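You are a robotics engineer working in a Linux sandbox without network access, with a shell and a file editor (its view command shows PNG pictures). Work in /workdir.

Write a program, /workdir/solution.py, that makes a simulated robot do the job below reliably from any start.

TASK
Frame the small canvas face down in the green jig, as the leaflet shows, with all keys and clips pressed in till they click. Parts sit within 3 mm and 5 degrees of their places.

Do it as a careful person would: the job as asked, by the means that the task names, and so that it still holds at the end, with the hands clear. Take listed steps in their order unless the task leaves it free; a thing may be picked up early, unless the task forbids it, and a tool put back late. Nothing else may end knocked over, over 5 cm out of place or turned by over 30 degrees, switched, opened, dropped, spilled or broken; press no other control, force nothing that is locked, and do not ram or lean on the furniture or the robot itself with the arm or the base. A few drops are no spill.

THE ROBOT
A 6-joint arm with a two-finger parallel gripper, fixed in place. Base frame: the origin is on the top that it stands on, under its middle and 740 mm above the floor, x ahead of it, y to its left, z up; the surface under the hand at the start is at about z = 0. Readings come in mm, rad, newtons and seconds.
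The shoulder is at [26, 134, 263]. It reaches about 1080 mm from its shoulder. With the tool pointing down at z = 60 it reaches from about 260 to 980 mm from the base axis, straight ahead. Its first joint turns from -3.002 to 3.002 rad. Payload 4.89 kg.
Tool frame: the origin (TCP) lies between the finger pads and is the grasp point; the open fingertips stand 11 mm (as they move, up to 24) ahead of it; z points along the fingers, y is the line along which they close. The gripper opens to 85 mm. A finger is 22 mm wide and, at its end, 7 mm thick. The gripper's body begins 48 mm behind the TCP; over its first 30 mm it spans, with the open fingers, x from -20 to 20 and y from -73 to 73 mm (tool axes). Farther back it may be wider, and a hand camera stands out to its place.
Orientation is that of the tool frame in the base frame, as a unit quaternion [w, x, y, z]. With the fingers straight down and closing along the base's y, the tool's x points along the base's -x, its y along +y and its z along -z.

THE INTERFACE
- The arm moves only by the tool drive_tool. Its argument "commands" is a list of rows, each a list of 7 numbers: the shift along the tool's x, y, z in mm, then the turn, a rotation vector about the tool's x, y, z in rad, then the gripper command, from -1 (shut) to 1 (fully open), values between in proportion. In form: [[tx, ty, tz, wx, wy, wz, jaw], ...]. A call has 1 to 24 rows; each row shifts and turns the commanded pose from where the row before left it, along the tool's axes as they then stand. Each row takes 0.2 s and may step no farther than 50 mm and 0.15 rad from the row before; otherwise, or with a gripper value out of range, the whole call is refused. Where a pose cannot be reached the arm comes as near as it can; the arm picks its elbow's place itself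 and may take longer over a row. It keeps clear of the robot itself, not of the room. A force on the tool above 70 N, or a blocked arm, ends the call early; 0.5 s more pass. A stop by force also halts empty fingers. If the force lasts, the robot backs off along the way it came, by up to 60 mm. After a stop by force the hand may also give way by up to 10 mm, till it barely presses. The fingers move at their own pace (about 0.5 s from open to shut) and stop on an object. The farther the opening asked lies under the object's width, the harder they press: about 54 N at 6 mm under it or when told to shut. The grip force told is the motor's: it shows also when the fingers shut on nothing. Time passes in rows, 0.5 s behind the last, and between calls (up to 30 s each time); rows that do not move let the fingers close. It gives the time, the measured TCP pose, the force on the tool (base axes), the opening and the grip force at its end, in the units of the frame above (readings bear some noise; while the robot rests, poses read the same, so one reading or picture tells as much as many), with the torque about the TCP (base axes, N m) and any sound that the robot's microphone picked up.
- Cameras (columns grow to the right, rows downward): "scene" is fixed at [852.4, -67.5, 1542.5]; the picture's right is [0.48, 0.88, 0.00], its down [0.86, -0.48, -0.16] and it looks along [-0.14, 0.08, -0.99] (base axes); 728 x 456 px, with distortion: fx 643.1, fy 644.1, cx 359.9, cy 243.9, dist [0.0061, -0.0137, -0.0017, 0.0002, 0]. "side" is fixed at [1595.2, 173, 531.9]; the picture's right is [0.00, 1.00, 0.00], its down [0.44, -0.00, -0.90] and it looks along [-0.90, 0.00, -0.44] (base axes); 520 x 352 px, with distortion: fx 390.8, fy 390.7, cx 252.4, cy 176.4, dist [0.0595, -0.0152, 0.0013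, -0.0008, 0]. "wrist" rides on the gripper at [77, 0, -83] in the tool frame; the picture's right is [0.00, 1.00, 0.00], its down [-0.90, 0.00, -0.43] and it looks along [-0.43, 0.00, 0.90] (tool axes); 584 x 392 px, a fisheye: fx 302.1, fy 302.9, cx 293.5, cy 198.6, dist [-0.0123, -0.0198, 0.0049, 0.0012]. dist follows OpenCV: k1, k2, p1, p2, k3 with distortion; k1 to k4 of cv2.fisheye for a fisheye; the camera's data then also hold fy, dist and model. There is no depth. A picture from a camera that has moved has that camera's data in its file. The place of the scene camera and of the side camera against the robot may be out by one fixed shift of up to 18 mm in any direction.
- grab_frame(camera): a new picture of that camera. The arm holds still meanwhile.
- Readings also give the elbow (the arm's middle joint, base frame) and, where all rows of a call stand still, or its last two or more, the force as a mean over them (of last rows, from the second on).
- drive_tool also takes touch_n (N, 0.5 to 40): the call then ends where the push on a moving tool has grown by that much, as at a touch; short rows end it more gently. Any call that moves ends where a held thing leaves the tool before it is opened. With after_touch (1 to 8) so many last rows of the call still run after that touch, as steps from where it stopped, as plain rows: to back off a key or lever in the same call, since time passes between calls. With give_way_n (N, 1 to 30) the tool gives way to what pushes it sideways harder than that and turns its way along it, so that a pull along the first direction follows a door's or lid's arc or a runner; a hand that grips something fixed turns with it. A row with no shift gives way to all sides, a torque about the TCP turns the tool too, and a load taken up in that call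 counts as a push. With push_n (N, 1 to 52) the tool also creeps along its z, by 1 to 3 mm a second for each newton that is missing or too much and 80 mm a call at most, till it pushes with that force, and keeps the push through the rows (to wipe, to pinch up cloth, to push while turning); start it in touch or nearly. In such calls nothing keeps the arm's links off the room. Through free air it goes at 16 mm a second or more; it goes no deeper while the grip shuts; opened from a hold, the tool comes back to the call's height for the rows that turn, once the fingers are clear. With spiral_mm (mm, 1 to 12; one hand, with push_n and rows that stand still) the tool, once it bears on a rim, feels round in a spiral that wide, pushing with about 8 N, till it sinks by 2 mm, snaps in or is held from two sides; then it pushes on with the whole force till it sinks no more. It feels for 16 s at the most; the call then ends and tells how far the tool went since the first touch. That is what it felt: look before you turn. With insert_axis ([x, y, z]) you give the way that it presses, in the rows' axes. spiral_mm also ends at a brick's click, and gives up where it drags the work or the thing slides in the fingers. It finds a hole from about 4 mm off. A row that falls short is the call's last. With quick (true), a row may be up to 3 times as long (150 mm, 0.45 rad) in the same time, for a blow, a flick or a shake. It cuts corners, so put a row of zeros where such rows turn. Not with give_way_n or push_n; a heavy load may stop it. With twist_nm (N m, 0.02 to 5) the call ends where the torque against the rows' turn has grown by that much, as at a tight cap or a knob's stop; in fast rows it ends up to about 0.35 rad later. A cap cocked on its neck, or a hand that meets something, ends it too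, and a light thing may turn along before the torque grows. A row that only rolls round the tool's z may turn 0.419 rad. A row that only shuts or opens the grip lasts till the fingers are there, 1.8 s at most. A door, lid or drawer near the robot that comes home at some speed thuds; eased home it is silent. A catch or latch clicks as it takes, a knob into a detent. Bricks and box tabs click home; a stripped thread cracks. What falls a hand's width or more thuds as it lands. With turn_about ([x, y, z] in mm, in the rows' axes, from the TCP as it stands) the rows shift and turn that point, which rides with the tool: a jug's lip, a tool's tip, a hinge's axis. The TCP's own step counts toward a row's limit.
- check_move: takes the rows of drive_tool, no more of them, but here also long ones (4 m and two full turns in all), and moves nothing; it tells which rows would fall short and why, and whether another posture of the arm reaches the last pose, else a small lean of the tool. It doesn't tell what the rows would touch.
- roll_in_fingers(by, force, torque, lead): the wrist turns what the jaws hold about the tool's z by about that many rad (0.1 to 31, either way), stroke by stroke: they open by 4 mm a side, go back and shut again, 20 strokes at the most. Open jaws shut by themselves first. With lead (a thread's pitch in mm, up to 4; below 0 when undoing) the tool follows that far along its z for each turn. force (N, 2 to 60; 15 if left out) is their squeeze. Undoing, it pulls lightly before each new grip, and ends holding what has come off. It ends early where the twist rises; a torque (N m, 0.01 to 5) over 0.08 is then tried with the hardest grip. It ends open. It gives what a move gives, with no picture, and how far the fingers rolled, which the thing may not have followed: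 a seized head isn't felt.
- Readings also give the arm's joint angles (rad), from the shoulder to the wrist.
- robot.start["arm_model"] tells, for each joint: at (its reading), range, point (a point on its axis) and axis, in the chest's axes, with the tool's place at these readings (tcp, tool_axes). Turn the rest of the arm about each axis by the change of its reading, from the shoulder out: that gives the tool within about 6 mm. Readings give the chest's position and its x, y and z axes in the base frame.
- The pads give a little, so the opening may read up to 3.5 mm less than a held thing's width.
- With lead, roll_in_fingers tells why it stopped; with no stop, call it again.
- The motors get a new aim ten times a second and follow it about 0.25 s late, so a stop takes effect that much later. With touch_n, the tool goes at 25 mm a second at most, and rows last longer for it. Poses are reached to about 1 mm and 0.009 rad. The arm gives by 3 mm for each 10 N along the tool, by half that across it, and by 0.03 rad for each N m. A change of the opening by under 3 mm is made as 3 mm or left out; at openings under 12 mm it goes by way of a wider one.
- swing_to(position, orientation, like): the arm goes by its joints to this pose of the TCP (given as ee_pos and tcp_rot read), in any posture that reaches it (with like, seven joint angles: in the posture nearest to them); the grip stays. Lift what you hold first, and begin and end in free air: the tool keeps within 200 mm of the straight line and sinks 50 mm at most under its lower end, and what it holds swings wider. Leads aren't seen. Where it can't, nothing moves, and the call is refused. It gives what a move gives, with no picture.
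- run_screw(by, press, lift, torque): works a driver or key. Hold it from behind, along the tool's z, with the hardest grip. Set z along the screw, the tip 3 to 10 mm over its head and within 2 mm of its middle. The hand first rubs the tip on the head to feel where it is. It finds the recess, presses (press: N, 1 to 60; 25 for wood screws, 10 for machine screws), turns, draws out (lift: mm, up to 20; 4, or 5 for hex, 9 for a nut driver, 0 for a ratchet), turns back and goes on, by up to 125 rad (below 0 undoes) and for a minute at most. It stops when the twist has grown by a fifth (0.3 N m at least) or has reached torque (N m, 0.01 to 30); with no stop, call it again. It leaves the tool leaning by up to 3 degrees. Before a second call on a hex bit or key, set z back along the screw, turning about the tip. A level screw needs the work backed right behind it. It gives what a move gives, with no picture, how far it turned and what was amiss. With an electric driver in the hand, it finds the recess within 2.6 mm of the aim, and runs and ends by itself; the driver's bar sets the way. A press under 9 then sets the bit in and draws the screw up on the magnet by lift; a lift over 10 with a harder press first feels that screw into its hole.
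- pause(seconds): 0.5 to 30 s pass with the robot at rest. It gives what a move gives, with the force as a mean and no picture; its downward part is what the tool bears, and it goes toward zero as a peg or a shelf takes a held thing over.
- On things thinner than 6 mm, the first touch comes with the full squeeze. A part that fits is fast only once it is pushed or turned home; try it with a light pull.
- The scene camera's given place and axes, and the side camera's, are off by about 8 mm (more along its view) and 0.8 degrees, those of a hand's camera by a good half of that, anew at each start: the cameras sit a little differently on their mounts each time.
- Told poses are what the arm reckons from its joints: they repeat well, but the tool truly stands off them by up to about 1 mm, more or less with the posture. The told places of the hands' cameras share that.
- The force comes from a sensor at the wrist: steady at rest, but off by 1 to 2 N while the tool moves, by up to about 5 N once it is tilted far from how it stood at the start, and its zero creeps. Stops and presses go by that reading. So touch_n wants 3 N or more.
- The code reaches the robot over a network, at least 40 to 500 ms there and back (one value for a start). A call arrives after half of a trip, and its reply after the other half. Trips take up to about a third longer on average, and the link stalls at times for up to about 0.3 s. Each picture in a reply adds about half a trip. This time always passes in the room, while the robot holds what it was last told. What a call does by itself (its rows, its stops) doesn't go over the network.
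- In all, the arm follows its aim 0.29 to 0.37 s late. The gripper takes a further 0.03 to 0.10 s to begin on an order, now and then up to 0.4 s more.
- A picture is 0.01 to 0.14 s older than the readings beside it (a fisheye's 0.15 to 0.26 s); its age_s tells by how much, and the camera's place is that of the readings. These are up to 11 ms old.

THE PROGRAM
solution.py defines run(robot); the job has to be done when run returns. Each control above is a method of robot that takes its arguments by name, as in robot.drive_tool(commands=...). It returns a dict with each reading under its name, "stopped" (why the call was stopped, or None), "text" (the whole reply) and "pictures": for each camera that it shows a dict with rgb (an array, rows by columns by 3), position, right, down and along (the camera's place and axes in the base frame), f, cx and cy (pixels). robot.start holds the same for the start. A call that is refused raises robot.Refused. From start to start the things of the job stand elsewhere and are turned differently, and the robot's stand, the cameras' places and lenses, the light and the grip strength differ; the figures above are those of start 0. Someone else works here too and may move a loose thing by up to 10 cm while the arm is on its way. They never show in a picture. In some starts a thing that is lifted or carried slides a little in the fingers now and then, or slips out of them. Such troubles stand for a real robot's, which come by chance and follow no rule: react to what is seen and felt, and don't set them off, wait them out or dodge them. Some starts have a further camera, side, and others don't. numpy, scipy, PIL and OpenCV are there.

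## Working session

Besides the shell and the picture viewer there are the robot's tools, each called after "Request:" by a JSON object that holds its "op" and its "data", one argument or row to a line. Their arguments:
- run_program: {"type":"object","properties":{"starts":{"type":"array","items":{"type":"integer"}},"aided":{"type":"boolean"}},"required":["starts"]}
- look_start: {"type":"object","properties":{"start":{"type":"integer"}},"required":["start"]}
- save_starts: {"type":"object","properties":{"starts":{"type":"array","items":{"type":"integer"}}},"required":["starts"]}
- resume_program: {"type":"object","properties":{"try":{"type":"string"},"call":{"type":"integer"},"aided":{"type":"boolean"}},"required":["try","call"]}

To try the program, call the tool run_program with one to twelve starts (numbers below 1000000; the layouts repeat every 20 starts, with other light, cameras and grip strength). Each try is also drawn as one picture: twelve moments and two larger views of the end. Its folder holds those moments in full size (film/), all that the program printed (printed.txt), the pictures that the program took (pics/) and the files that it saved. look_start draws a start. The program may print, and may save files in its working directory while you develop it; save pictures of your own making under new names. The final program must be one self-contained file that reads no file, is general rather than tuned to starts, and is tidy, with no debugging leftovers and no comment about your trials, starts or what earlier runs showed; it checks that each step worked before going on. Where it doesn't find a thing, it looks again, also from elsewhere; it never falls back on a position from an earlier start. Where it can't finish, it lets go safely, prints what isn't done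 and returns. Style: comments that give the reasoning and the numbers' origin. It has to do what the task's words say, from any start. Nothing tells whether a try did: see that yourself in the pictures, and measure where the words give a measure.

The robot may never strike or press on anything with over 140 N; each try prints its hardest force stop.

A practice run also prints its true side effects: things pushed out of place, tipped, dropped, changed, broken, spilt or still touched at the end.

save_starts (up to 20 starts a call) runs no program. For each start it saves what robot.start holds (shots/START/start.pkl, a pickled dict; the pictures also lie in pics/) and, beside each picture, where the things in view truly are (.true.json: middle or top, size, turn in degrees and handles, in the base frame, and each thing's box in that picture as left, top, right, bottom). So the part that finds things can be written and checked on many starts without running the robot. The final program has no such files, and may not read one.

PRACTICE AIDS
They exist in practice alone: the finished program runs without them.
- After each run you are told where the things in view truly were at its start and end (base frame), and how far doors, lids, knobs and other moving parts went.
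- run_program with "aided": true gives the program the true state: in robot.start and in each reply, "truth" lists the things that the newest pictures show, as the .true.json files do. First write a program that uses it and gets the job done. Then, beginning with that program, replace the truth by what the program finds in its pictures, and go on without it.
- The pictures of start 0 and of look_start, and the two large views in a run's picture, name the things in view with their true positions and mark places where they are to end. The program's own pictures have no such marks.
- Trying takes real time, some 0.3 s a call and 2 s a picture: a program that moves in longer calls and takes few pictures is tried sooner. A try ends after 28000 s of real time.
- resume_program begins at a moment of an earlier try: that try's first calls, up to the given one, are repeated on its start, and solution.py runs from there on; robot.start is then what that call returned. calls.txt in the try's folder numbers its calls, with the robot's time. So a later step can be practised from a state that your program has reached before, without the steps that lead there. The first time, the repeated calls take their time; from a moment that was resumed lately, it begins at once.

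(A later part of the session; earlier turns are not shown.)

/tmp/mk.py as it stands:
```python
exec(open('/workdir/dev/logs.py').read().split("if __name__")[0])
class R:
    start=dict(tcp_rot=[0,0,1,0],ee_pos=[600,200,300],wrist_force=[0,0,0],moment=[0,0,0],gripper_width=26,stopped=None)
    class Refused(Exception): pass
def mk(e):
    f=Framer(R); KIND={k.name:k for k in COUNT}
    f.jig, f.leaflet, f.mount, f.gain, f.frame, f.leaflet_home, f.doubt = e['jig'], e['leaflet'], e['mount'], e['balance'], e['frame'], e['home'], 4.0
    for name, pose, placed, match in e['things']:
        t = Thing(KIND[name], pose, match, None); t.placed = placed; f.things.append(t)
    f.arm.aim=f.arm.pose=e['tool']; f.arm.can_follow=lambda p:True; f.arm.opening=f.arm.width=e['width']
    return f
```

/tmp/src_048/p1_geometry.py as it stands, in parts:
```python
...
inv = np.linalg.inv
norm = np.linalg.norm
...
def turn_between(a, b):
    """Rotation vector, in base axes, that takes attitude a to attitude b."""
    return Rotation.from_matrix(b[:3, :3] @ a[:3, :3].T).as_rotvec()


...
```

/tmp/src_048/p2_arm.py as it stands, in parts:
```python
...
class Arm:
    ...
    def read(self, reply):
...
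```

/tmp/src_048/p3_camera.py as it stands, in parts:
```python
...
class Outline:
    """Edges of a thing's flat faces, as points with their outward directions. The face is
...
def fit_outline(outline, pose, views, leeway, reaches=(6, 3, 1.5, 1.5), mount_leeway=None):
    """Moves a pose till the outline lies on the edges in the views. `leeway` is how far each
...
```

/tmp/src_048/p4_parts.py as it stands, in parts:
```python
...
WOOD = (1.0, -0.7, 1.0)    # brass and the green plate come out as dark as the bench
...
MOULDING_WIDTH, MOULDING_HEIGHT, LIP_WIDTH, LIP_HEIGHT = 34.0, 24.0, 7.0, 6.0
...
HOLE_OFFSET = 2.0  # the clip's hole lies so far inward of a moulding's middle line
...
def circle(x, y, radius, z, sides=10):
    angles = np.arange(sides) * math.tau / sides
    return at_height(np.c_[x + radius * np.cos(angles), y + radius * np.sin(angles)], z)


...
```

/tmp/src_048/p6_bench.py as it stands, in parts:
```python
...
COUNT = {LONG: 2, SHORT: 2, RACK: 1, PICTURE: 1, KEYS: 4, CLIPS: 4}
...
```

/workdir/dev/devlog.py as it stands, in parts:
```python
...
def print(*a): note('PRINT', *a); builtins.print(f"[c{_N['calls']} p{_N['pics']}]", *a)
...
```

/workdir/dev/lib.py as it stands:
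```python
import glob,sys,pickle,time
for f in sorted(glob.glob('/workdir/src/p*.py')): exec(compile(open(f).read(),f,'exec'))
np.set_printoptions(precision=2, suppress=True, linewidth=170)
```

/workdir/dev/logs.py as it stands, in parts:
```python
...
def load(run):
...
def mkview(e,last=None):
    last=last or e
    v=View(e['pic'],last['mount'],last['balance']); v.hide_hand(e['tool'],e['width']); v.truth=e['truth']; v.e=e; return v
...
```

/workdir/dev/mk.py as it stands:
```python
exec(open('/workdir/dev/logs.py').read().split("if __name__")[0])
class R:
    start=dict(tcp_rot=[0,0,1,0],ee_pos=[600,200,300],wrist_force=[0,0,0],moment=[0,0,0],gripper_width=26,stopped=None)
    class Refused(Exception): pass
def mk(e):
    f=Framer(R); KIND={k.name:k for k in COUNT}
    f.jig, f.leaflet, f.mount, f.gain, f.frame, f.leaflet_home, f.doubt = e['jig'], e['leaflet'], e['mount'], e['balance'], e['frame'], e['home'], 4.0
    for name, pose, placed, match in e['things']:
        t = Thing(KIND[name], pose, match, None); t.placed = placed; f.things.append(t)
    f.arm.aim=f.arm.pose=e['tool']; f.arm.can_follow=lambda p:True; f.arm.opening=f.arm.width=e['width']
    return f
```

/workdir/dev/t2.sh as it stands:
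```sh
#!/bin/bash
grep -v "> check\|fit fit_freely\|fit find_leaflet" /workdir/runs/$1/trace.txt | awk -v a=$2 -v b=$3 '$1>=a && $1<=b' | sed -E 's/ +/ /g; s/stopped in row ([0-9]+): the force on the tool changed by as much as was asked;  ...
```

Request:
{"op": "run_program", "data": {
  "starts": [58,59,60,61,62,63,64,65,66,67,68,69]
}}

```text
start 58: the program ran to its end; ended at 1684 s after 1226 calls; force stops 1, the hardest at 70 N; side effects: none; picture: runs/048_start58/film.png
truly, at the start (base frame, mm): long frame moulding middle [369.0, -65.0, 12.0], turned 127.0 degrees; short frame moulding middle [263.0, -192.0, 12.0], turned 133.0 degrees; long frame moulding middle [344.0, -169.0, 12.0], turned -44.0 degrees; short frame moulding middle [238.0, -271.0, 12.0], turned -50.0 degrees; small canvas middle [840.0, 291.0, 9.0], turned -124.0 degrees; dovetail key middle [518.0, 257.0, 8.0], turned 93.0 degrees; canvas clip middle [904.0, 519.0, 7.0], turned -160.0 degrees; dovetail key middle [525.0, 456.0, 8.0], turned -113.0 degrees; canvas clip middle [507.0, 311.0, 7.0], turned -35.0 degrees; dovetail key middle [646.0, 319.0, 8.0], turned 116.0 degrees; canvas clip middle [947.0, 466.0, 7.0], turned -106.0 degrees; dovetail key middle [486.0, 397.0, 8.0], turned 169.0 degrees; canvas clip middle [706.0, 610.0, 7.0], turned 21.0 degrees; leaflet middle [309.0, 259.0, 133.0], turned 47.0 degrees; clip holder middle [693.0, 453.0, 8.0], turned 45.0 degrees
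truly, at the end (base frame, mm): long frame moulding middle [636.0, 1.0, 24.0], turned 45.0 degrees; short frame moulding middle [658.0, 169.0, 24.0], turned 135.0 degrees; long frame moulding middle [488.0, 149.0, 24.0], turned -135.0 degrees; short frame moulding middle [467.0, -20.0, 24.0], turned -45.0 degrees; small canvas middle [561.0, 75.0, 27.0], turned -135.0 degrees; dovetail key middle [736.0, 96.0, 28.0], turned 44.0 degrees; canvas clip middle [652.0, 164.0, 37.0], turned 134.0 degrees; dovetail key middle [584.0, 248.0, 28.0], turned -47.0 degrees; canvas clip middle [494.0, 143.0, 37.0], turned -134.0 degrees; dovetail key middle [388.0, 54.0, 28.0], turned 45.0 degrees; canvas clip middle [473.0, -14.0, 37.0], turned -45.0 degrees; dovetail key middle [540.0, -99.0, 28.0], turned 135.0 degrees; canvas clip middle [630.0, 7.0, 37.0], turned 45.0 degrees; leaflet middle [308.0, 261.0, 133.0], turned 47.0 degrees; clip holder middle [693.0, 453.0, 8.0], turned 45.0 degrees
[c194 p27] trying again: a long moulding was not where it had been
[c249 p33] trying again: a long moulding was not where it had been
[c268 p35] trying again: stopped in row 12: the held thing left the tool; the commanded pose is now the measured one
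[c286 p39] trying again: a long moulding was not where it had been
[c418 p54] trying again: a short moulding did not go into its place
[c472 p59] trying again: a short moulding does not lie in its place
[c890 p94] trying again: a clip was not where it had been
[c1226 p121] the canvas is framed
[c1226 p121] robot 1684 s, real 2047 s, cpu 230 s

start 59: the program ran to its end; ended at 1214 s after 784 calls; force stops 0; side effects: none; picture: runs/048_start59/film.png
truly, at the start (base frame, mm): long frame moulding middle [439.0, -44.0, 12.0], turned 138.0 degrees; short frame moulding middle [263.0, -116.0, 12.0], turned 135.0 degrees; long frame moulding middle [339.0, -94.0, 12.0], turned -47.0 degrees; short frame moulding middle [237.0, -251.0, 12.0], turned -31.0 degrees; small canvas middle [934.0, 397.0, 9.0], turned 59.0 degrees; dovetail key middle [517.0, 382.0, 8.0], turned -85.0 degrees; canvas clip middle [513.0, 565.0, 7.0], turned 9.0 degrees; dovetail key middle [677.0, 317.0, 8.0], turned -49.0 degrees; canvas clip middle [713.0, 379.0, 7.0], turned -111.0 degrees; dovetail key middle [588.0, 640.0, 8.0], turned 0.0 degrees; canvas clip middle [652.0, 639.0, 7.0], turned -43.0 degrees; dovetail key middle [832.0, 256.0, 8.0], turned -43.0 degrees; canvas clip middle [795.0, 225.0, 7.0], turned 11.0 degrees; leaflet middle [301.0, 406.0, 133.0], turned 45.0 degrees
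truly, at the end (base frame, mm): long frame moulding middle [488.0, 219.0, 24.0], turned -135.0 degrees; short frame moulding middle [466.0, 50.0, 24.0], turned -45.0 degrees; long frame moulding middle [636.0, 71.0, 24.0], turned 45.0 degrees; short frame moulding middle [657.0, 240.0, 24.0], turned 135.0 degrees; small canvas middle [561.0, 145.0, 27.0], turned 45.0 degrees; dovetail key middle [540.0, -29.0, 28.0], turned 135.0 degrees; canvas clip middle [651.0, 234.0, 37.0], turned 135.0 degrees; dovetail key middle [388.0, 124.0, 28.0], turned 46.0 degrees; canvas clip middle [494.0, 213.0, 37.0], turned -135.0 degrees; dovetail key middle [583.0, 319.0, 28.0], turned -45.0 degrees; canvas clip middle [630.0, 77.0, 37.0], turned 45.0 degrees; dovetail key middle [736.0, 166.0, 28.0], turned 45.0 degrees; canvas clip middle [472.0, 56.0, 37.0], turned -45.0 degrees; leaflet middle [301.0, 406.0, 133.0], turned 45.0 degrees; clip holder middle [693.0, 523.0, 8.0], turned 45.0 degrees
[c784 p76] the canvas is framed
[c784 p76] robot 1214 s, real 1511 s, cpu 101 s

start 60: the program ran to its end; ended at 1490 s after 971 calls; force stops 0; side effects: none; picture: runs/048_start60/film.png
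truly, at the start (base frame, mm): long frame moulding middle [391.0, -26.0, 12.0], turned 136.0 degrees; short frame moulding middle [298.0, -134.0, 12.0], turned 134.0 degrees; long frame moulding middle [387.0, -135.0, 12.0], turned -46.0 degrees; short frame moulding middle [267.0, -258.0, 12.0], turned -25.0 degrees; small canvas middle [940.0, 392.0, 9.0], turned -121.0 degrees; dovetail key middle [782.0, 244.0, 8.0], turned -44.0 degrees; canvas clip middle [482.0, 278.0, 7.0], turned -42.0 degrees; dovetail key middle [807.0, 645.0, 8.0], turned 75.0 degrees; canvas clip middle [686.0, 357.0, 7.0], turned -128.0 degrees; dovetail key middle [816.0, 212.0, 8.0], turned 86.0 degrees; canvas clip middle [594.0, 388.0, 7.0], turned 110.0 degrees; dovetail key middle [610.0, 496.0, 8.0], turned 46.0 degrees; canvas clip middle [561.0, 464.0, 7.0], turned -150.0 degrees; leaflet middle [310.0, 310.0, 133.0], turned 48.0 degrees; clip holder middle [728.0, 488.0, 8.0], turned 45.0 degrees
truly, at the end (base frame, mm): long frame moulding middle [524.0, 183.0, 24.0], turned -135.0 degrees; short frame moulding middle [503.0, 14.0, 24.0], turned -45.0 degrees; long frame moulding middle [672.0, 35.0, 24.0], turned 45.0 degrees; short frame moulding middle [693.0, 204.0, 24.0], turned 135.0 degrees; small canvas middle [599.0, 109.0, 27.0], turned -135.0 degrees; dovetail key middle [619.0, 283.0, 28.0], turned -45.0 degrees; canvas clip middle [687.0, 198.0, 37.0], turned 137.0 degrees; dovetail key middle [424.0, 88.0, 28.0], turned 44.0 degrees; canvas clip middle [530.0, 177.0, 37.0], turned -136.0 degrees; dovetail key middle [772.0, 130.0, 28.0], turned 46.0 degrees; canvas clip middle [508.0, 20.0, 37.0], turned -44.0 degrees; dovetail key middle [576.0, -65.0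, 28.0], turned -45.0 degrees; canvas clip middle [666.0, 41.0, 37.0], turned 46.0 degrees; leaflet middle [309.0, 311.0, 133.0], turned 48.0 degrees
[c193 p27] trying again: stopped in row 6: the held thing left the tool; the commanded pose is now the measured one
[c971 p92] the canvas is framed
[c971 p92] robot 1490 s, real 1781 s, cpu 147 s

start 61: the program ran to its end; ended at 1311 s after 857 calls; force stops 0; side effects: none; picture: runs/048_start61/film.png
truly, at the start (base frame, mm): long frame moulding middle [392.0, -24.0, 12.0], turned 141.0 degrees; short frame moulding middle [331.0, -181.0, 12.0], turned 136.0 degrees; long frame moulding middle [345.0, -98.0, 12.0], turned -42.0 degrees; short frame moulding middle [276.0, -253.0, 12.0], turned -35.0 degrees; small canvas middle [886.0, 344.0, 9.0], turned 44.0 degrees; dovetail key middle [693.0, 319.0, 8.0], turned 103.0 degrees; canvas clip middle [662.0, 358.0, 7.0], turned 154.0 degrees; dovetail key middle [737.0, 271.0, 8.0], turned 137.0 degrees; canvas clip middle [955.0, 524.0, 7.0], turned -43.0 degrees; dovetail key middle [605.0, 370.0, 8.0], turned 84.0 degrees; canvas clip middle [636.0, 527.0, 7.0], turned -133.0 degrees; dovetail key middle [826.0, 623.0, 8.0], turned 102.0 degrees; canvas clip middle [501.0, 332.0, 7.0], turned -67.0 degrees
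truly, at the end (base frame, mm): long frame moulding middle [524.0, 184.0, 24.0], turned -135.0 degrees; short frame moulding middle [693.0, 205.0, 24.0], turned 135.0 degrees; long frame moulding middle [672.0, 36.0, 24.0], turned 45.0 degrees; short frame moulding middle [503.0, 15.0, 24.0], turned -45.0 degrees; small canvas middle [598.0, 111.0, 27.0], turned 45.0 degrees; dovetail key middle [619.0, 284.0, 28.0], turned -45.0 degrees; canvas clip middle [687.0, 199.0, 37.0], turned 136.0 degrees; dovetail key middle [577.0, -63.0, 28.0], turned 135.0 degrees; canvas clip middle [509.0, 21.0, 37.0], turned -46.0 degrees; dovetail key middle [772.0, 132.0, 28.0], turned 45.0 degrees; canvas clip middle [530.0, 178.0, 37.0], turned -135.0 degrees; dovetail key middle [424.0, 89.0, 28.0], turned 45.0 degrees; canvas clip middle [666.0, 43.0, 37.0], turned 44.0 degrees; leaflet middle [331.0, 376.0, 133.0], turned 45.0 degrees; clip holder middle [728.0, 488.0, 8.0], turned 45.0 degrees
[c857 p83] the canvas is framed
[c857 p83] robot 1310 s, real 1553 s, cpu 102 s

start 62: the program ran to its end; ended at 1582 s after 995 calls; force stops 0; side effects: none; picture: runs/048_start62/film.png
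truly, at the start (base frame, mm): long frame moulding middle [396.0, -88.0, 12.0], turned 139.0 degrees; short frame moulding middle [273.0, -205.0, 12.0], turned -44.0 degrees; long frame moulding middle [306.0, -115.0, 12.0], turned -42.0 degrees; short frame moulding middle [252.0, -322.0, 12.0], turned -46.0 degrees; small canvas middle [864.0, 339.0, 9.0], turned 139.0 degrees; dovetail key middle [703.0, 279.0, 8.0], turned -150.0 degrees; canvas clip middle [523.0, 416.0, 7.0], turned -67.0 degrees; dovetail key middle [857.0, 163.0, 8.0], turned -45.0 degrees; canvas clip middle [546.0, 543.0, 7.0], turned 34.0 degrees; dovetail key middle [458.0, 228.0, 8.0], turned 167.0 degrees; canvas clip middle [772.0, 594.0, 7.0], turned 73.0 degrees; dovetail key middle [558.0, 456.0, 8.0], turned -53.0 degrees; canvas clip middle [596.0, 343.0, 7.0], turned 177.0 degrees; leaflet middle [279.0, 229.0, 133.0], turned 54.0 degrees
truly, at the end (base frame, mm): long frame moulding middle [489.0, 149.0, 24.0], turned -135.0 degrees; short frame moulding middle [468.0, -20.0, 24.0], turned -45.0 degrees; long frame moulding middle [636.0, 1.0, 24.0], turned 45.0 degrees; short frame moulding middle [658.0, 170.0, 24.0], turned 135.0 degrees; small canvas middle [562.0, 74.0, 27.0], turned 45.0 degrees; dovetail key middle [737.0, 96.0, 28.0], turned -135.0 degrees; canvas clip middle [494.0, 143.0, 37.0], turned -137.0 degrees; dovetail key middle [584.0, 249.0, 28.0], turned -45.0 degrees; canvas clip middle [631.0, 7.0, 37.0], turned 44.0 degrees; dovetail key middle [541.0, -99.0, 28.0], turned 135.0 degrees; canvas clip middle [474.0, -14.0, 37.0], turned -45.0 degrees; dovetail key middle [389.0, 54.0, 28.0], turned -135.0 degrees; canvas clip middle [652.0, 164.0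, 37.0], turned 136.0 degrees; leaflet middle [276.0, 232.0, 133.0], turned 54.0 degrees; clip holder middle [693.0, 453.0, 8.0], turned 45.0 degrees
[c200 p30] trying again: stopped in row 6: the held thing left the tool; the commanded pose is now the measured one
[c321 p41] trying again: stopped in row 10: the held thing left the tool; the commanded pose is now the measured one
[c995 p97] the canvas is framed
[c995 p97] robot 1582 s, real 1834 s, cpu 149 s

start 63: the program ran to its end; ended at 2113 s after 1088 calls; force stops 0; side effects: none; picture: runs/048_start63/film.png
truly, at the start (base frame, mm): long frame moulding middle [409.0, -15.0, 12.0], turned 137.0 degrees; short frame moulding middle [318.0, -176.0, 12.0], turned 132.0 degrees; long frame moulding middle [323.0, -67.0, 12.0], turned -49.0 degrees; short frame moulding middle [231.0, -244.0, 12.0], turned -58.0 degrees; small canvas middle [865.0, 347.0, 9.0], turned 44.0 degrees; dovetail key middle [492.0, 309.0, 8.0], turned 71.0 degrees; canvas clip middle [455.0, 497.0, 7.0], turned 23.0 degrees; dovetail key middle [551.0, 406.0, 8.0], turned -131.0 degrees; canvas clip middle [796.0, 489.0, 7.0], turned -42.0 degrees; dovetail key middle [684.0, 315.0, 8.0], turned 42.0 degrees; canvas clip middle [612.0, 654.0, 7.0], turned 99.0 degrees; dovetail key middle [837.0, 634.0, 8.0], turned -113.0 degrees; canvas clip middle [927.0, 541.0, 7.0], turned -34.0 degrees; leaflet middle [297.0, 334.0, 133.0], turned 48.0 degrees
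truly, at the end (base frame, mm): long frame moulding middle [489.0, 219.0, 24.0], turned -135.0 degrees; short frame moulding middle [657.0, 241.0, 24.0], turned 135.0 degrees; long frame moulding middle [636.0, 71.0, 24.0], turned 45.0 degrees; short frame moulding middle [467.0, 50.0, 24.0], turned -45.0 degrees; small canvas middle [563.0, 145.0, 27.0], turned 45.0 degrees; dovetail key middle [736.0, 166.0, 28.0], turned 44.0 degrees; canvas clip middle [440.0, 504.0, 11.0], turned -42.0 degrees; dovetail key middle [584.0, 319.0, 28.0], turned 135.0 degrees; canvas clip middle [495.0, 214.0, 37.0], turned -134.0 degrees; dovetail key middle [541.0, -29.0, 28.0], turned -46.0 degrees; canvas clip middle [630.0, 77.0, 37.0], turned 44.0 degrees; dovetail key middle [389.0, 124.0, 28.0], turned -135.0 degrees; canvas clip middle [652.0, 234.0, 37.0], turned 136.0 degrees; leaflet middle [296.0, 337.0, 133.0], turned 48.0 degrees
[c175 p28] trying again: a clip was not where it had been
[c889 p88] trying again: stopped in row 2: the held thing left the tool; the commanded pose is now the measured one
[c899 p90] trying again: a clip was not where it had been
[c923 p96] trying again: what seemed to be a clip does not look like one
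[c936 p99] trying again: a clip was not where it had been
[c944 p101] trying again: a clip was not where it had been
[c952 p103] trying again: a clip was not where it had been
[c960 p105] trying again: what seemed to be a clip does not look like one
[c976 p109] trying again: a clip was not where it had been
[c980 p110] trying again: a clip was not where it had been
[c994 p113] trying again: a clip was not where it had been
[c1014 p118] trying again: what seemed to be a clip does not look like one
[c1019 p119] trying again: a clip was not where it had been
[c1024 p120] trying again: a clip was not where it had been
[c1029 p121] trying again: a clip was not where it had been
[c1045 p125] trying again: a clip was not where it had been
[c1049 p126] trying again: a clip was not where it had been
[c1053 p127] trying again: a clip was not where it had been
[c1057 p128] trying again: a clip was not where it had been
[c1061 p129] trying again: a clip was not where it had been
[c1066 p130] trying again: a clip was not where it had been
[c1066 p130] giving up: a clip was not where it had been
[c1088 p133] not done: clip
[c1088 p133] robot 2112 s, real 2284 s, cpu 247 s

start 64: the program ran to its end; ended at 1397 s after 1016 calls; force stops 0; side effects: none; picture: runs/048_start64/film.png
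truly, at the start (base frame, mm): long frame moulding middle [397.0, 1.0, 12.0], turned 134.0 degrees; short frame moulding middle [295.0, -144.0, 12.0], turned 133.0 degrees; long frame moulding middle [349.0, -76.0, 12.0], turned -41.0 degrees; short frame moulding middle [278.0, -290.0, 12.0], turned -32.0 degrees; small canvas middle [917.0, 339.0, 9.0], turned -145.0 degrees; dovetail key middle [653.0, 364.0, 8.0], turned -10.0 degrees; canvas clip middle [500.0, 469.0, 7.0], turned 49.0 degrees; dovetail key middle [842.0, 476.0, 8.0], turned -50.0 degrees; canvas clip middle [707.0, 645.0, 7.0], turned -108.0 degrees; dovetail key middle [888.0, 545.0, 8.0], turned 97.0 degrees; canvas clip middle [811.0, 193.0, 7.0], turned 69.0 degrees; dovetail key middle [505.0, 575.0, 8.0], turned 30.0 degrees; canvas clip middle [765.0, 409.0, 7.0], turned -133.0 degrees; leaflet middle [297.0, 297.0, 133.0], turned 41.0 degrees; proof sheet middle [35.0, 672.0, 160.0], its own corners [[214.0, 703.0, 160.0], [66.0, 851.0, 160.0], [-144.0, 641.0, 160.0], [4.0, 493.0, 160.0]], 100% lying open
truly, at the end (base frame, mm): long frame moulding middle [671.0, 36.0, 24.0], turned 45.0 degrees; short frame moulding middle [503.0, 15.0, 24.0], turned -45.0 degrees; long frame moulding middle [524.0, 184.0, 24.0], turned -135.0 degrees; short frame moulding middle [692.0, 205.0, 24.0], turned 135.0 degrees; small canvas middle [598.0, 110.0, 27.0], turned 45.0 degrees; dovetail key middle [619.0, 284.0, 28.0], turned -45.0 degrees; canvas clip middle [509.0, 21.0, 37.0], turned -44.0 degrees; dovetail key middle [577.0, -64.0, 28.0], turned -44.0 degrees; canvas clip middle [666.0, 42.0, 37.0], turned 44.0 degrees; dovetail key middle [424.0, 88.0, 28.0], turned 45.0 degrees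; canvas clip middle [686.0, 199.0, 37.0], turned 135.0 degrees; dovetail key middle [771.0, 132.0, 28.0], turned 45.0 degrees; canvas clip middle [530.0, 178.0, 37.0], turned -134.0 degrees; leaflet middle [295.0, 299.0, 133.0], turned 41.0 degrees
[c542 p63] trying again: a key was not where it had been
[c1016 p103] the canvas is framed
[c1016 p103] robot 1397 s, real 1694 s, cpu 157 s

start 65: the program ran to its end; ended at 1366 s after 948 calls; force stops 0; side effects: none; picture: runs/048_start65/film.png
truly, at the start (base frame, mm): long frame moulding middle [418.0, -32.0, 12.0], turned -43.0 degrees; short frame moulding middle [366.0, -205.0, 12.0], turned 141.0 degrees; long frame moulding middle [402.0, -109.0, 12.0], turned -44.0 degrees; short frame moulding middle [215.0, -228.0, 12.0], turned -40.0 degrees; small canvas middle [917.0, 346.0, 9.0], turned 39.0 degrees; dovetail key middle [494.0, 330.0, 8.0], turned -20.0 degrees; canvas clip middle [762.0, 434.0, 7.0], turned -97.0 degrees; dovetail key middle [715.0, 293.0, 8.0], turned 30.0 degrees; canvas clip middle [597.0, 450.0, 7.0], turned 140.0 degrees; dovetail key middle [545.0, 588.0, 8.0], turned -75.0 degrees; canvas clip middle [566.0, 529.0, 7.0], turned -126.0 degrees; dovetail key middle [694.0, 334.0, 8.0], turned 135.0 degrees; canvas clip middle [788.0, 644.0, 7.0], turned -57.0 degrees; leaflet middle [337.0, 370.0, 133.0], turned 45.0 degrees
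truly, at the end (base frame, mm): long frame moulding middle [672.0, 36.0, 24.0], turned 45.0 degrees; short frame moulding middle [693.0, 206.0, 24.0], turned 135.0 degrees; long frame moulding middle [524.0, 184.0, 24.0], turned -135.0 degrees; short frame moulding middle [503.0, 14.0, 24.0], turned -45.0 degrees; small canvas middle [599.0, 110.0, 27.0], turned -135.0 degrees; dovetail key middle [577.0, -64.0, 28.0], turned -44.0 degrees; canvas clip middle [530.0, 178.0, 37.0], turned -135.0 degrees; dovetail key middle [771.0, 132.0, 28.0], turned 46.0 degrees; canvas clip middle [666.0, 42.0, 37.0], turned 46.0 degrees; dovetail key middle [424.0, 89.0, 28.0], turned -135.0 degrees; canvas clip middle [687.0, 199.0, 37.0], turned 137.0 degrees; dovetail key middle [619.0, 284.0, 28.0], turned 135.0 degrees; canvas clip middle [509.0, 20.0, 37.0], turned -44.0 degrees; leaflet middle [335.0, 372.0, 133.0], turned 45.0 degrees; clip holder middle [728.0, 488.0, 8.0], turned 45.0 degrees
[c534 p57] trying again: a clip was not where it had been
[c827 p79] trying again: stopped in row 5: the held thing left the tool; the commanded pose is now the measured one
[c870 p84] trying again: a clip was not where it had been
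[c948 p92] the canvas is framed
[c948 p92] robot 1365 s, real 1631 s, cpu 146 s

start 66: the program ran to its end; ended at 1388 s after 869 calls; force stops 0; side effects: none; picture: runs/048_start66/film.png
truly, at the start (base frame, mm): long frame moulding middle [292.0, 162.0, 12.0], turned -178.0 degrees; short frame moulding middle [379.0, 12.0, 12.0], turned -179.0 degrees; long frame moulding middle [339.0, 84.0, 12.0], turned -4.0 degrees; short frame moulding middle [389.0, -88.0, 12.0], turned 17.0 degrees; small canvas middle [430.0, 815.0, 9.0], turned -66.0 degrees; dovetail key middle [512.0, 633.0, 8.0], turned -28.0 degrees; canvas clip middle [434.0, 635.0, 7.0], turned -68.0 degrees; dovetail key middle [331.0, 621.0, 8.0], turned 121.0 degrees; canvas clip middle [237.0, 875.0, 7.0], turned -157.0 degrees; dovetail key middle [20.0, 736.0, 8.0], turned 114.0 degrees; canvas clip middle [141.0, 499.0, 7.0], turned 57.0 degrees; dovetail key middle [241.0, 665.0, 8.0], turned -160.0 degrees; canvas clip middle [267.0, 721.0, 7.0], turned -75.0 degrees; leaflet middle [-24.0, 400.0, 133.0], turned 90.0 degrees; clip holder middle [170.0, 760.0, 8.0], turned 90.0 degrees
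truly, at the end (base frame, mm): long frame moulding middle [240.0, 400.0, 24.0], turned -90.0 degrees; short frame moulding middle [345.0, 535.0, 24.0], turned 180.0 degrees; long frame moulding middle [450.0, 400.0, 24.0], turned 90.0 degrees; short frame moulding middle [345.0, 265.0, 24.0], turned 0.0 degrees; small canvas middle [345.0, 399.0, 27.0], turned 90.0 degrees; dovetail key middle [237.0, 262.0, 28.0], turned 90.0 degrees; canvas clip middle [441.0, 399.0, 37.0], turned 91.0 degrees; dovetail key middle [453.0, 538.0, 28.0], turned 90.0 degrees; canvas clip middle [345.0, 274.0, 37.0], turned 0.0 degrees; dovetail key middle [453.0, 262.0, 28.0], turned 1.0 degrees; canvas clip middle [345.0, 526.0, 37.0], turned 180.0 degrees; dovetail key middle [237.0, 538.0, 28.0], turned -180.0 degrees; canvas clip middle [249.0, 400.0, 37.0], turned -90.0 degrees; leaflet middle [-24.0, 400.0, 133.0], turned 90.0 degrees; clip holder middle [170.0, 760.0, 8.0], turned 90.0 degrees
[c222 p34] trying again: a short moulding was not where it had been
[c231 p36] trying again: a short moulding was not where it had been
[c869 p84] the canvas is framed
[c869 p84] robot 1387 s, real 1627 s, cpu 123 s

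start 67: the program ran to its end; ended at 1224 s after 796 calls; force stops 0; side effects: none; picture: runs/048_start67/film.png
truly, at the start (base frame, mm): long frame moulding middle [356.0, 168.0, 12.0], turned -173.0 degrees; short frame moulding middle [339.0, -2.0, 12.0], turned 179.0 degrees; long frame moulding middle [378.0, 75.0, 12.0], turned -5.0 degrees; short frame moulding middle [379.0, -104.0, 12.0], turned -16.0 degrees; small canvas middle [400.0, 809.0, 9.0], turned 91.0 degrees; dovetail key middle [477.0, 635.0, 8.0], turned -69.0 degrees; canvas clip middle [149.0, 414.0, 7.0], turned -80.0 degrees; dovetail key middle [279.0, 799.0, 8.0], turned 97.0 degrees; canvas clip middle [53.0, 695.0, 7.0], turned -40.0 degrees; dovetail key middle [153.0, 566.0, 8.0], turned -16.0 degrees; canvas clip middle [173.0, 744.0, 17.0], turned 74.0 degrees; dovetail key middle [209.0, 833.0, 8.0], turned -75.0 degrees; canvas clip middle [292.0, 618.0, 7.0], turned -93.0 degrees
truly, at the end (base frame, mm): long frame moulding middle [240.0, 401.0, 24.0], turned -90.0 degrees; short frame moulding middle [345.0, 266.0, 24.0], turned 0.0 degrees; long frame moulding middle [450.0, 401.0, 24.0], turned 90.0 degrees; short frame moulding middle [345.0, 535.0, 24.0], turned 180.0 degrees; small canvas middle [345.0, 401.0, 27.0], turned 90.0 degrees; dovetail key middle [237.0, 538.0, 28.0], turned 180.0 degrees; canvas clip middle [249.0, 401.0, 37.0], turned -90.0 degrees; dovetail key middle [453.0, 539.0, 28.0], turned 90.0 degrees; canvas clip middle [344.0, 526.0, 37.0], turned 180.0 degrees; dovetail key middle [453.0, 263.0, 28.0], turned -1.0 degrees; canvas clip middle [346.0, 275.0, 37.0], turned -2.0 degrees; dovetail key middle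 [237.0, 263.0, 28.0], turned -90.0 degrees; canvas clip middle [441.0, 401.0, 37.0], turned 89.0 degrees; leaflet middle [-16.0, 401.0, 133.0], turned 90.0 degrees
[c718 p71] trying again: the fingers met something beside a clip
[c796 p79] the canvas is framed
[c796 p79] robot 1224 s, real 1480 s, cpu 113 s

start 68: the program ran to its end; ended at 1415 s after 967 calls; force stops 0; side effects: none; picture: runs/048_start68/film.png
truly, at the start (base frame, mm): long frame moulding middle [458.0, -78.0, 12.0], turned 139.0 degrees; short frame moulding middle [324.0, -170.0, 12.0], turned 135.0 degrees; long frame moulding middle [373.0, -101.0, 12.0], turned -47.0 degrees; short frame moulding middle [258.0, -190.0, 12.0], turned 135.0 degrees; small canvas middle [949.0, 349.0, 9.0], turned -134.0 degrees; dovetail key middle [564.0, 381.0, 8.0], turned -139.0 degrees; canvas clip middle [840.0, 450.0, 7.0], turned -178.0 degrees; dovetail key middle [848.0, 92.0, 8.0], turned 33.0 degrees; canvas clip middle [568.0, 531.0, 7.0], turned 95.0 degrees; dovetail key middle [852.0, 221.0, 8.0], turned -155.0 degrees; canvas clip middle [699.0, 353.0, 7.0], turned -19.0 degrees; dovetail key middle [870.0, 568.0, 8.0], turned 118.0 degrees; canvas clip middle [636.0, 612.0, 7.0], turned -162.0 degrees; leaflet middle [315.0, 259.0, 133.0], turned 49.0 degrees; clip holder middle [728.0, 488.0, 8.0], turned 45.0 degrees
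truly, at the end (base frame, mm): long frame moulding middle [524.0, 183.0, 24.0], turned -135.0 degrees; short frame moulding middle [693.0, 204.0, 24.0], turned 135.0 degrees; long frame moulding middle [671.0, 35.0, 24.0], turned 45.0 degrees; short frame moulding middle [503.0, 14.0, 24.0], turned -45.0 degrees; small canvas middle [598.0, 109.0, 27.0], turned 45.0 degrees; dovetail key middle [619.0, 283.0, 28.0], turned 134.0 degrees; canvas clip middle [530.0, 177.0, 37.0], turned -135.0 degrees; dovetail key middle [771.0, 130.0, 28.0], turned 46.0 degrees; canvas clip middle [509.0, 20.0, 37.0], turned -45.0 degrees; dovetail key middle [576.0, -65.0, 28.0], turned 135.0 degrees; canvas clip middle [665.0, 41.0, 37.0], turned 47.0 degrees; dovetail key middle [423.0, 88.0, 28.0], turned 46.0 degrees; canvas clip middle [687.0, 198.0, 37.0], turned 133.0 degrees; leaflet middle [314.0, 260.0, 133.0], turned 48.0 degrees
[c967 p89] the canvas is framed
[c967 p89] robot 1414 s, real 1722 s, cpu 140 s

start 69: the program ran to its end; ended at 1335 s after 967 calls; force stops 0; side effects: none; picture: runs/048_start69/film.png
truly, at the start (base frame, mm): long frame moulding middle [323.0, 272.0, 12.0], turned -10.0 degrees; short frame moulding middle [352.0, 109.0, 12.0], turned 180.0 degrees; long frame moulding middle [377.0, 184.0, 12.0], turned 2.0 degrees; short frame moulding middle [393.0, 43.0, 12.0], turned 4.0 degrees; small canvas middle [465.0, 872.0, 9.0], turned -89.0 degrees; dovetail key middle [291.0, 965.0, 8.0], turned 119.0 degrees; canvas clip middle [176.0, 461.0, 7.0], turned 30.0 degrees; dovetail key middle [234.0, 748.0, 8.0], turned 12.0 degrees; canvas clip middle [-17.0, 777.0, 7.0], turned 113.0 degrees; dovetail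 key middle [290.0, 804.0, 8.0], turned 73.0 degrees; canvas clip middle [71.0, 694.0, 7.0], turned 67.0 degrees; dovetail key middle [277.0, 900.0, 8.0], turned -75.0 degrees; canvas clip middle [98.0, 755.0, 7.0], turned -10.0 degrees; leaflet middle [8.0, 430.0, 133.0], turned 97.0 degrees; clip holder middle [170.0, 860.0, 8.0], turned 90.0 degrees
truly, at the end (base frame, mm): long frame moulding middle [450.0, 500.0, 24.0], turned 90.0 degrees; short frame moulding middle [346.0, 635.0, 24.0], turned -180.0 degrees; long frame moulding middle [241.0, 500.0, 24.0], turned -90.0 degrees; short frame moulding middle [345.0, 365.0, 24.0], turned 0.0 degrees; small canvas middle [345.0, 499.0, 27.0], turned -90.0 degrees; dovetail key middle [237.0, 362.0, 28.0], turned 90.0 degrees; canvas clip middle [441.0, 500.0, 37.0], turned 91.0 degrees; dovetail key middle [238.0, 638.0, 28.0], turned -1.0 degrees; canvas clip middle [344.0, 374.0, 37.0], turned 2.0 degrees; dovetail key middle [453.0, 362.0, 28.0], turned 0.0 degrees; canvas clip middle [346.0, 626.0, 37.0], turned -179.0 degrees; dovetail key middle [453.0, 638.0, 28.0], turned -90.0 degrees; canvas clip middle [249.0, 500.0, 37.0], turned -91.0 degrees; leaflet middle [5.0, 429.0, 133.0], turned 97.0 degrees
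[c967 p92] the canvas is framed
[c967 p92] robot 1335 s, real 1614 s, cpu 136 s
```

```bash
cd /workdir; bash dev/t2.sh 048_start63 860 1070 130 | grep -v "recover\|fill\|fit size_up" | head -70
```

```text
860 p85 slide_leaflet 
878 p87 take <clip [196. 329. 7.] m0.92 f0> <g o44 w0.42>
883 p88 fit take 0.93 [-0.3 0. -0.1 0. 0.1 -0. ]
883 p88 fit take 0.93 [ 0.2 0. 0. 0. -0.1 0. ]
883 p88 close_on <clip [196. 329. 7.] m0.92 f0> <g o44 w0.42>
887 p88 = [196.5 319.4 7. ]/86.8 F [-0.87 -2.87 3.01] M [ 0.17 -0.05 -0.14] w 34.8
887 p88 set_down [250. 260.4 7. ]/176.8
889 p88 > stopped in row 2: the held thing left the tool; the commanded pose is now t [475.7 517.3 53.9] [-0.8 -1.9 0.3]
889 p88 PRINT trying again: stopped in row 2: the held thing left the tool; the commanded pose is now the measured one
890 p88 search_near 
899 p90 PRINT trying again: a clip was not where it had been
923 p96 PRINT trying again: what seemed to be a clip does not look like one
936 p99 PRINT trying again: a clip was not where it had been
944 p101 PRINT trying again: a clip was not where it had been
952 p103 PRINT trying again: a clip was not where it had been
960 p105 PRINT trying again: what seemed to be a clip does not look like one
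976 p109 PRINT trying again: a clip was not where it had been
980 p110 PRINT trying again: a clip was not where it had been
994 p113 PRINT trying again: a clip was not where it had been
1014 p118 PRINT trying again: what seemed to be a clip does not look like one
1019 p119 PRINT trying again: a clip was not where it had been
1024 p120 PRINT trying again: a clip was not where it had been
1029 p121 PRINT trying again: a clip was not where it had been
1041 p124 search_near 
1045 p125 PRINT trying again: a clip was not where it had been
1049 p126 PRINT trying again: a clip was not where it had been
1053 p127 PRINT trying again: a clip was not where it had been
1057 p128 PRINT trying again: a clip was not where it had been
1061 p129 PRINT trying again: a clip was not where it had been
1066 p130 PRINT trying again: a clip was not where it had been
1066 p130 PRINT giving up: a clip was not where it had been
1066 p130 shift_leaflet 
```

```bash
cd /workdir && bash dev/t2.sh 048_start58 255 520 150 | grep -v "recover\|fit check_frame\|fit take\|close_on"
```

```text
266 p35 = [-246.9 104.2 0. ]/82.8 F [ 0.4 -0.08 1.47] M [ 0.04 0.1 -0.01] w 34.0
266 p35 lay_moulding [ 0. -108. 12.]/-0.0
268 p35 > stopped in row 12: the held thing left the tool; the commanded pose is now [464.5 -51.7 95.4] [ 0.3 -0.4 0.3]
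268 p35 PRINT trying again: stopped in row 12: the held thing left the tool; the commanded pose is now the measured one
269 p35 search_near 
274 p36 fill <seat long moulding [ 0. -108.]>
282 p38 search_near 
286 p39 PRINT trying again: a long moulding was not where it had been
286 p39 fill <seat long moulding [ 0. -108.]>
318 p47 take <long moulding [-194. 22. 34.] m0.83 f0> <g o46 w1.09>
336 p48 = [-189.9 21.9 22. ]/59.7 F [0.28 0.08 1.34] M [-0.03 0.09 0. ] w 34.0
336 p48 lay_moulding [ 0. -108. 12.]/-0.0
340 p49 fit bring 0.96 [ 0.5 -0. 0.2 -0.1 -0.1 -0. ]
354 p49 = True [ 0.4 -108.3 12.4]/0.1 F [-0.1 0.3 -1. ] M [0. 0.08 0. ] w 34.0
361 p50 fill <seat short moulding [138. -0.]>
365 p51 take <short moulding [-473. -15. 12.] m0.87 f0> <g o46 w1.22>
383 p52 = [-476.7 -14.2 0. ]/-94.7 F [0.75 0.02 1.27] M [ 0.17 0.15 -0.03] w 34.0
383 p52 lay_moulding [138. 0. 12.]/90.0
388 p53 fit bring 0.82 [ -9.8 -3.1 -16.9 -0.1 0.2 -0. ]
401 p53 = False [139.7 -0.2 14.7]/89.9 F [-1.6 0.8 8.3] M [0.04 0.15 0. ] w 34.0
402 p53 lay_moulding [138. 0. 12.]/90.0
406 p54 fit bring 0.67 [ 2. 0. 1. -0. -6.7 0. ]
417 p54 = False [140.5 0.5 15.9]/90.2 F [-2.5 2. 9.8] M [-0.28 -0.01 0. ] w 34.0
418 p54 PRINT trying again: a short moulding did not go into its place
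419 p54 set_down [-240. -40. 0.]/90.4
423 p55 fit bring 1.00 [15.4 2.4 12. 0.1 -7. -0.1]
429 p55 > TOUCH r7 [ 417.6 -120.6 36.9] [ 1.3 0.3 -0.8]
431 p55 fill <seat short moulding [138. -0.]>
436 p56 take <short moulding [-400. 23. 12.] m0.89 f0> <g o46 w1.04>
446 p57 = [-395.7 22.4 0. ]/87.9 F [0.66 0.14 1.63] M [0.08 0.06 0. ] w 34.0
446 p57 lay_moulding [138. 0. 12.]/90.0
451 p58 fit bring 0.81 [-5.5 -3.1 -9.6 -0. -0.1 0.2]
465 p58 = True [138.2 0.4 13.8]/90.2 F [0.9 0.9 1.8] M [ 0.13 0.26 -0.08] w 34.0
472 p59 PRINT trying again: a short moulding does not lie in its place
472 p59 fill <seat short moulding [138. -0.]>
476 p60 take <short moulding [134. 6. 38.] m0.85 f0.5> <g o46 w1.11>
494 p61 = [134.9 7.9 26.2]/90.7 F [1.12 0.41 1.11] M [-0.09 0.13 -0.02] w 34.0
494 p61 lay_moulding [138. 0. 12.]/90.0
498 p62 fit bring 0.87 [-0.8 0.3 1.4 0.1 -0.4 -0.3]
512 p62 = True [138.3 0.2 12.6]/89.9 F [-2.6 -2.9 0.3] M [-0.17 0.09 -0.29] w 34.0
519 p63 fill <seat short moulding [-138. -0.]>
```

```bash
cd /workdir && grep -n "70 N\|force" runs/048_start58/trace.txt | grep -v "as much as" | cut -c1-250; python3 dev/logs.py 048_start58 "[51,52,53,54,56,57,58,59,60]" 3 .9
```

```text
178: 728    997 p79      >  stopped in row 3: the force on the tool passed its limit at 70 N (the readi [388.4  54.1  60.1] [-4.8  2.2 19.8]
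```

View /workdir/view/a.jpg

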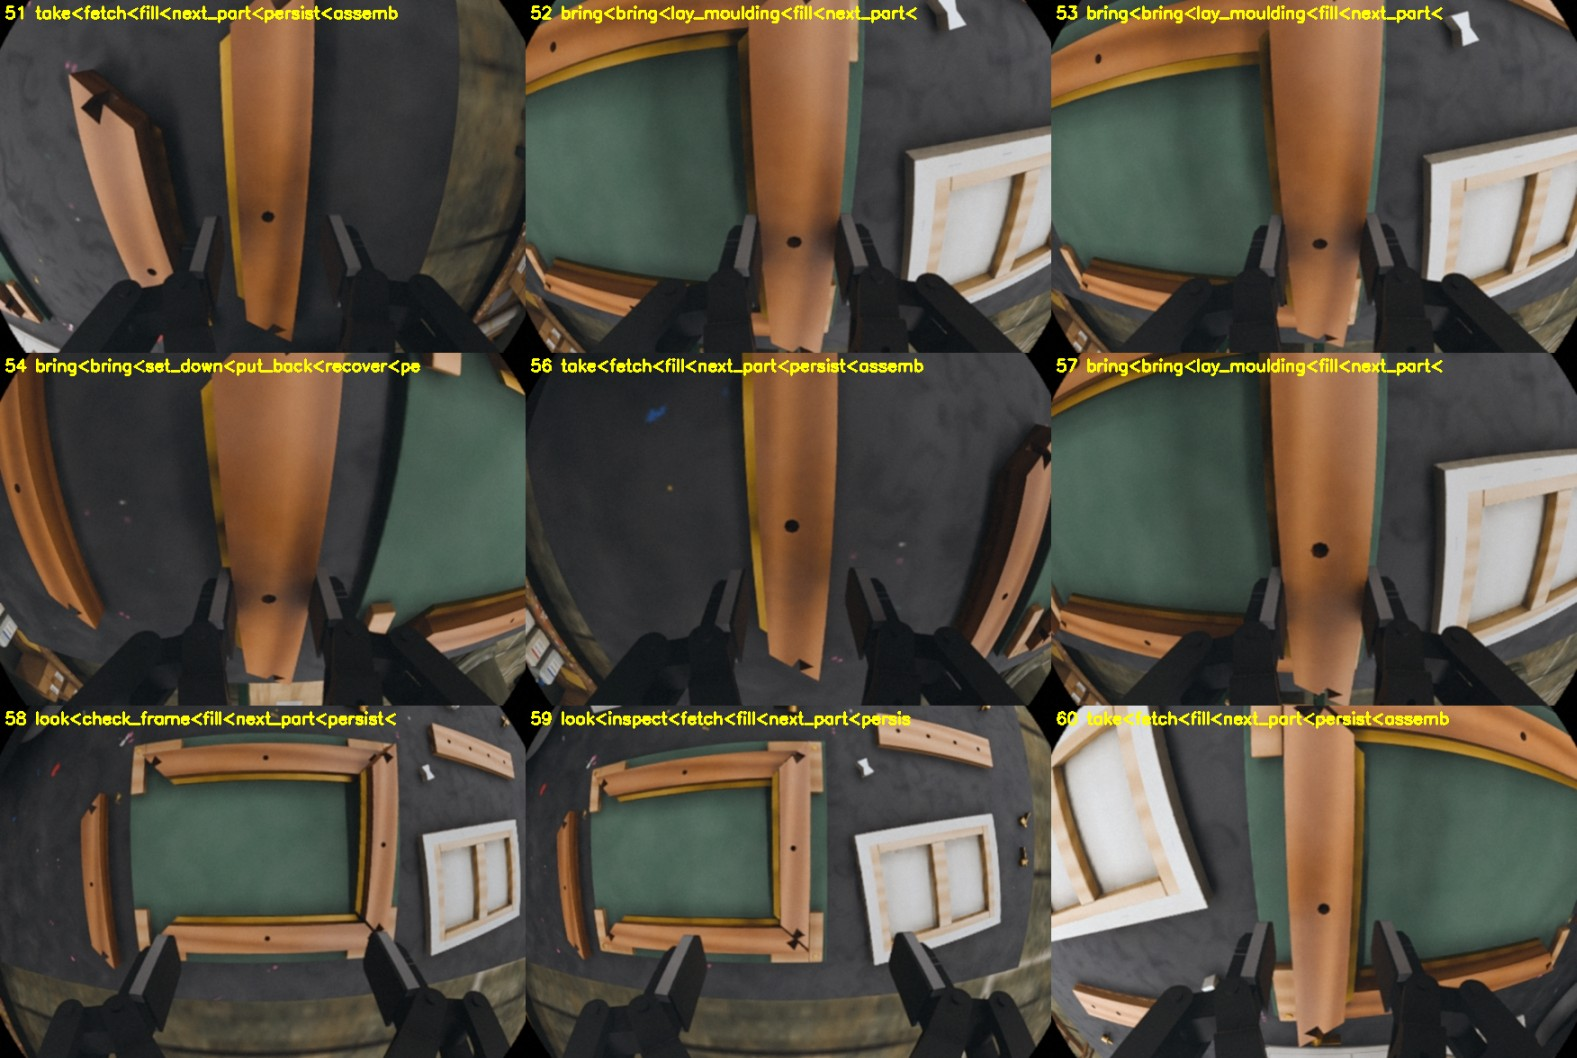

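```bash
cd /workdir && cat > /tmp/b1.py <<'E'
exec(open('/workdir/dev/mk.py').read())
import glob
def top(length):
    x=length/2-40
    return Outline(WOOD, [], [circle(0, HOLE_OFFSET, 3.4, MOULDING_HEIGHT)], [[(-x,-17,24),(x,-17,24)],[(x,17,24),(-x,17,24)]], spacing=3)
TOP={'long moulding':top(310),'short moulding':top(250)}
KIND={k.name:k for k in COUNT}
rows=[]
for run in sorted(glob.glob('runs/048_*')+glob.glob('runs/038_*')):
    run=run[5:]
    for i,e in enumerate(load(run)):
        if not e['by'].startswith('bring') or 'moulding' not in e['held'][0]: continue
        kind=KIND[e['held'][0]]; grasp=e['held'][1]; reck=e['tool']@inv(grasp); v=mkview(e)
        closing=np.abs(grasp[:3,1])
        leeway = np.r_[np.interp(closing, [0, 1], [4, 1]), np.interp(closing, [0, 1], [0.004, 0.06])]
        out=[]
        for look in (kind.close_look, TOP[kind.name], kind.look):
            pose,share,_=fit_outline(look,reck,[v],leeway,(8,5,3,2,1.5))
            d=inv(reck)@pose; out.append(np.r_[share,d[:3,3],np.degrees(turn_between(np.eye(4),d))[1]])
        rows.append(out)
        if abs(out[0][2])>1.5 or norm(out[0][1:4])>2.5 or out[0][0]<0.7: print(run[-2:],i,*[o.round(1) for o in out])
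R=np.array(rows); print(len(R))
for k in range(3): print('median',np.median(R[:,k],0).round(2),'p10',np.percentile(R[:,k],10,0).round(2),'p90',np.percentile(R[:,k],90,0).round(2))
E
OMP_NUM_THREADS=1 python3 /tmp/b1.py; bash dev/t2.sh 048_start58 715 735
```

```text
40 34 [ 1.   0.7 -1.1 -2.8 -0.1] [ 0.8  0.6 -1.2 -2.7 -0.1] [ 0.9  1.  -1.1 -3.9  1. ]
40 36 [ 1.  -2.4  1.   0.4  1.9] [ 0.8 -7.3  1.8  6.6  1.7] [ 0.8 -1.5  0.9 -0.6  1.8]
40 57 [ 1.  -1.8 -0.4 -3.   1.6] [ 0.8 -8.1  0.5  3.5  1.6] [ 0.8 -0.3 -0.4 -4.4  1.4]
50 54 [ 0.9  2.1  0.2  1.3 -2.4] [ 0.8  6.   1.1  5.  -2.4] [ 0.9  2.1  0.2  1.3 -2.3]
56 29 [ 1.  -0.4  0.1 -4.5  0.1] [ 0.7 -7.8  1.7  4.4 -0. ] [ 0.7 -0.5  0.1 -4.  -0.7]
56 33 [ 0.9  0.2  0.5 -3.3 -0.2] [ 0.7  0.2  0.5 -3.3 -0.2] [ 0.9  0.5  0.4 -3.7 -0. ]
57 24 [ 1.   2.7  0.7  1.  -3.5] [ 0.7  5.2  0.9  2.2 -7.1] [ 0.9  2.7  0.7  1.  -3.4]
57 29 [ 1.   3.3  0.3  0.5 -4. ] [ 0.7  6.5  0.7  2.8 -6.8] [ 0.9  3.1  0.4  0.4 -3.7]
58 52 [  0.8  -9.7  -3.1 -17.    0.2] [ 0.9  0.1 -0.4 -5.1 -0.1] [ 1.  -0.2 -0.4 -5.7 -0.5]
58 53 [ 0.7  2.   0.1  1.4 -6.6] [ 0.8 11.4  2.7 12.5 -7. ] [ 0.8 11.   2.6 11.8 -7.4]
58 54 [ 1.  15.6  2.5 11.9 -7.1] [ 0.9 15.4  2.4 11.8 -7. ] [ 0.9 14.9  2.3 11.3 -7.1]
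58 57 [ 0.8 -5.6 -3.2 -9.6 -0.1] [ 0.9  0.5 -0.6  1.5  0.1] [ 0.9  0.5 -0.6  1.1 -0.6]
60 35 [ 0.9 -0.6  0.6 -3.2  0.3] [ 0.8 -0.6  0.6 -3.1  0.4] [ 0.9 -1.1  0.7 -3.7  0.3]
150
median [ 0.94  0.22  0.04  0.7  -0.04] p10 [ 0.87 -0.94 -0.64 -0.1  -2.1 ] p90 [1.   1.63 0.6  1.36 0.34]
median [ 0.76  0.35  0.7   5.67 -0.04] p10 [ 0.68 -6.69  0.04  0.48 -2.13] p90 [0.84 6.81 2.02 9.74 0.46]
median [ 0.79  0.27  0.04  0.76 -0.28] p10 [ 0.7  -1.29 -0.57 -0.34 -4.52] p90 [0.9  3.08 0.62 1.48 1.08]
716 p78 = [232.3 114.1 8. ]/116.0 F [ 0.97 -0.32 0.08] M [0.07 0.12 0. ] w 20.0
720 p79 fit set_key 0.92 [ 0.1 -1. 0. 0. 0. 0.5]
720 p79 sink [-137.1 107.5 37. ]/45.5 14.0 0.5 
726 p79 > TOUCH r9 [389.1 53.9 68.6] [ 0.8 -0.1 0.2]
727 p79 > TOUCH r8 [388.9 54. 68.3] [1. 0.1 0.1]
728 p79 > stopped in row 3: the force on the tool passed its limit at 70 N (the readi [388.4 54.1 60.1] [-4.8 2.2 19.8]
728 p79 = True [-137.3 108.4 35.3]/45.5 F [ 0.06 -0.37 4.47] M [-0.26 0.43 -0.1 ] w 20.0
730 p79 press 
```

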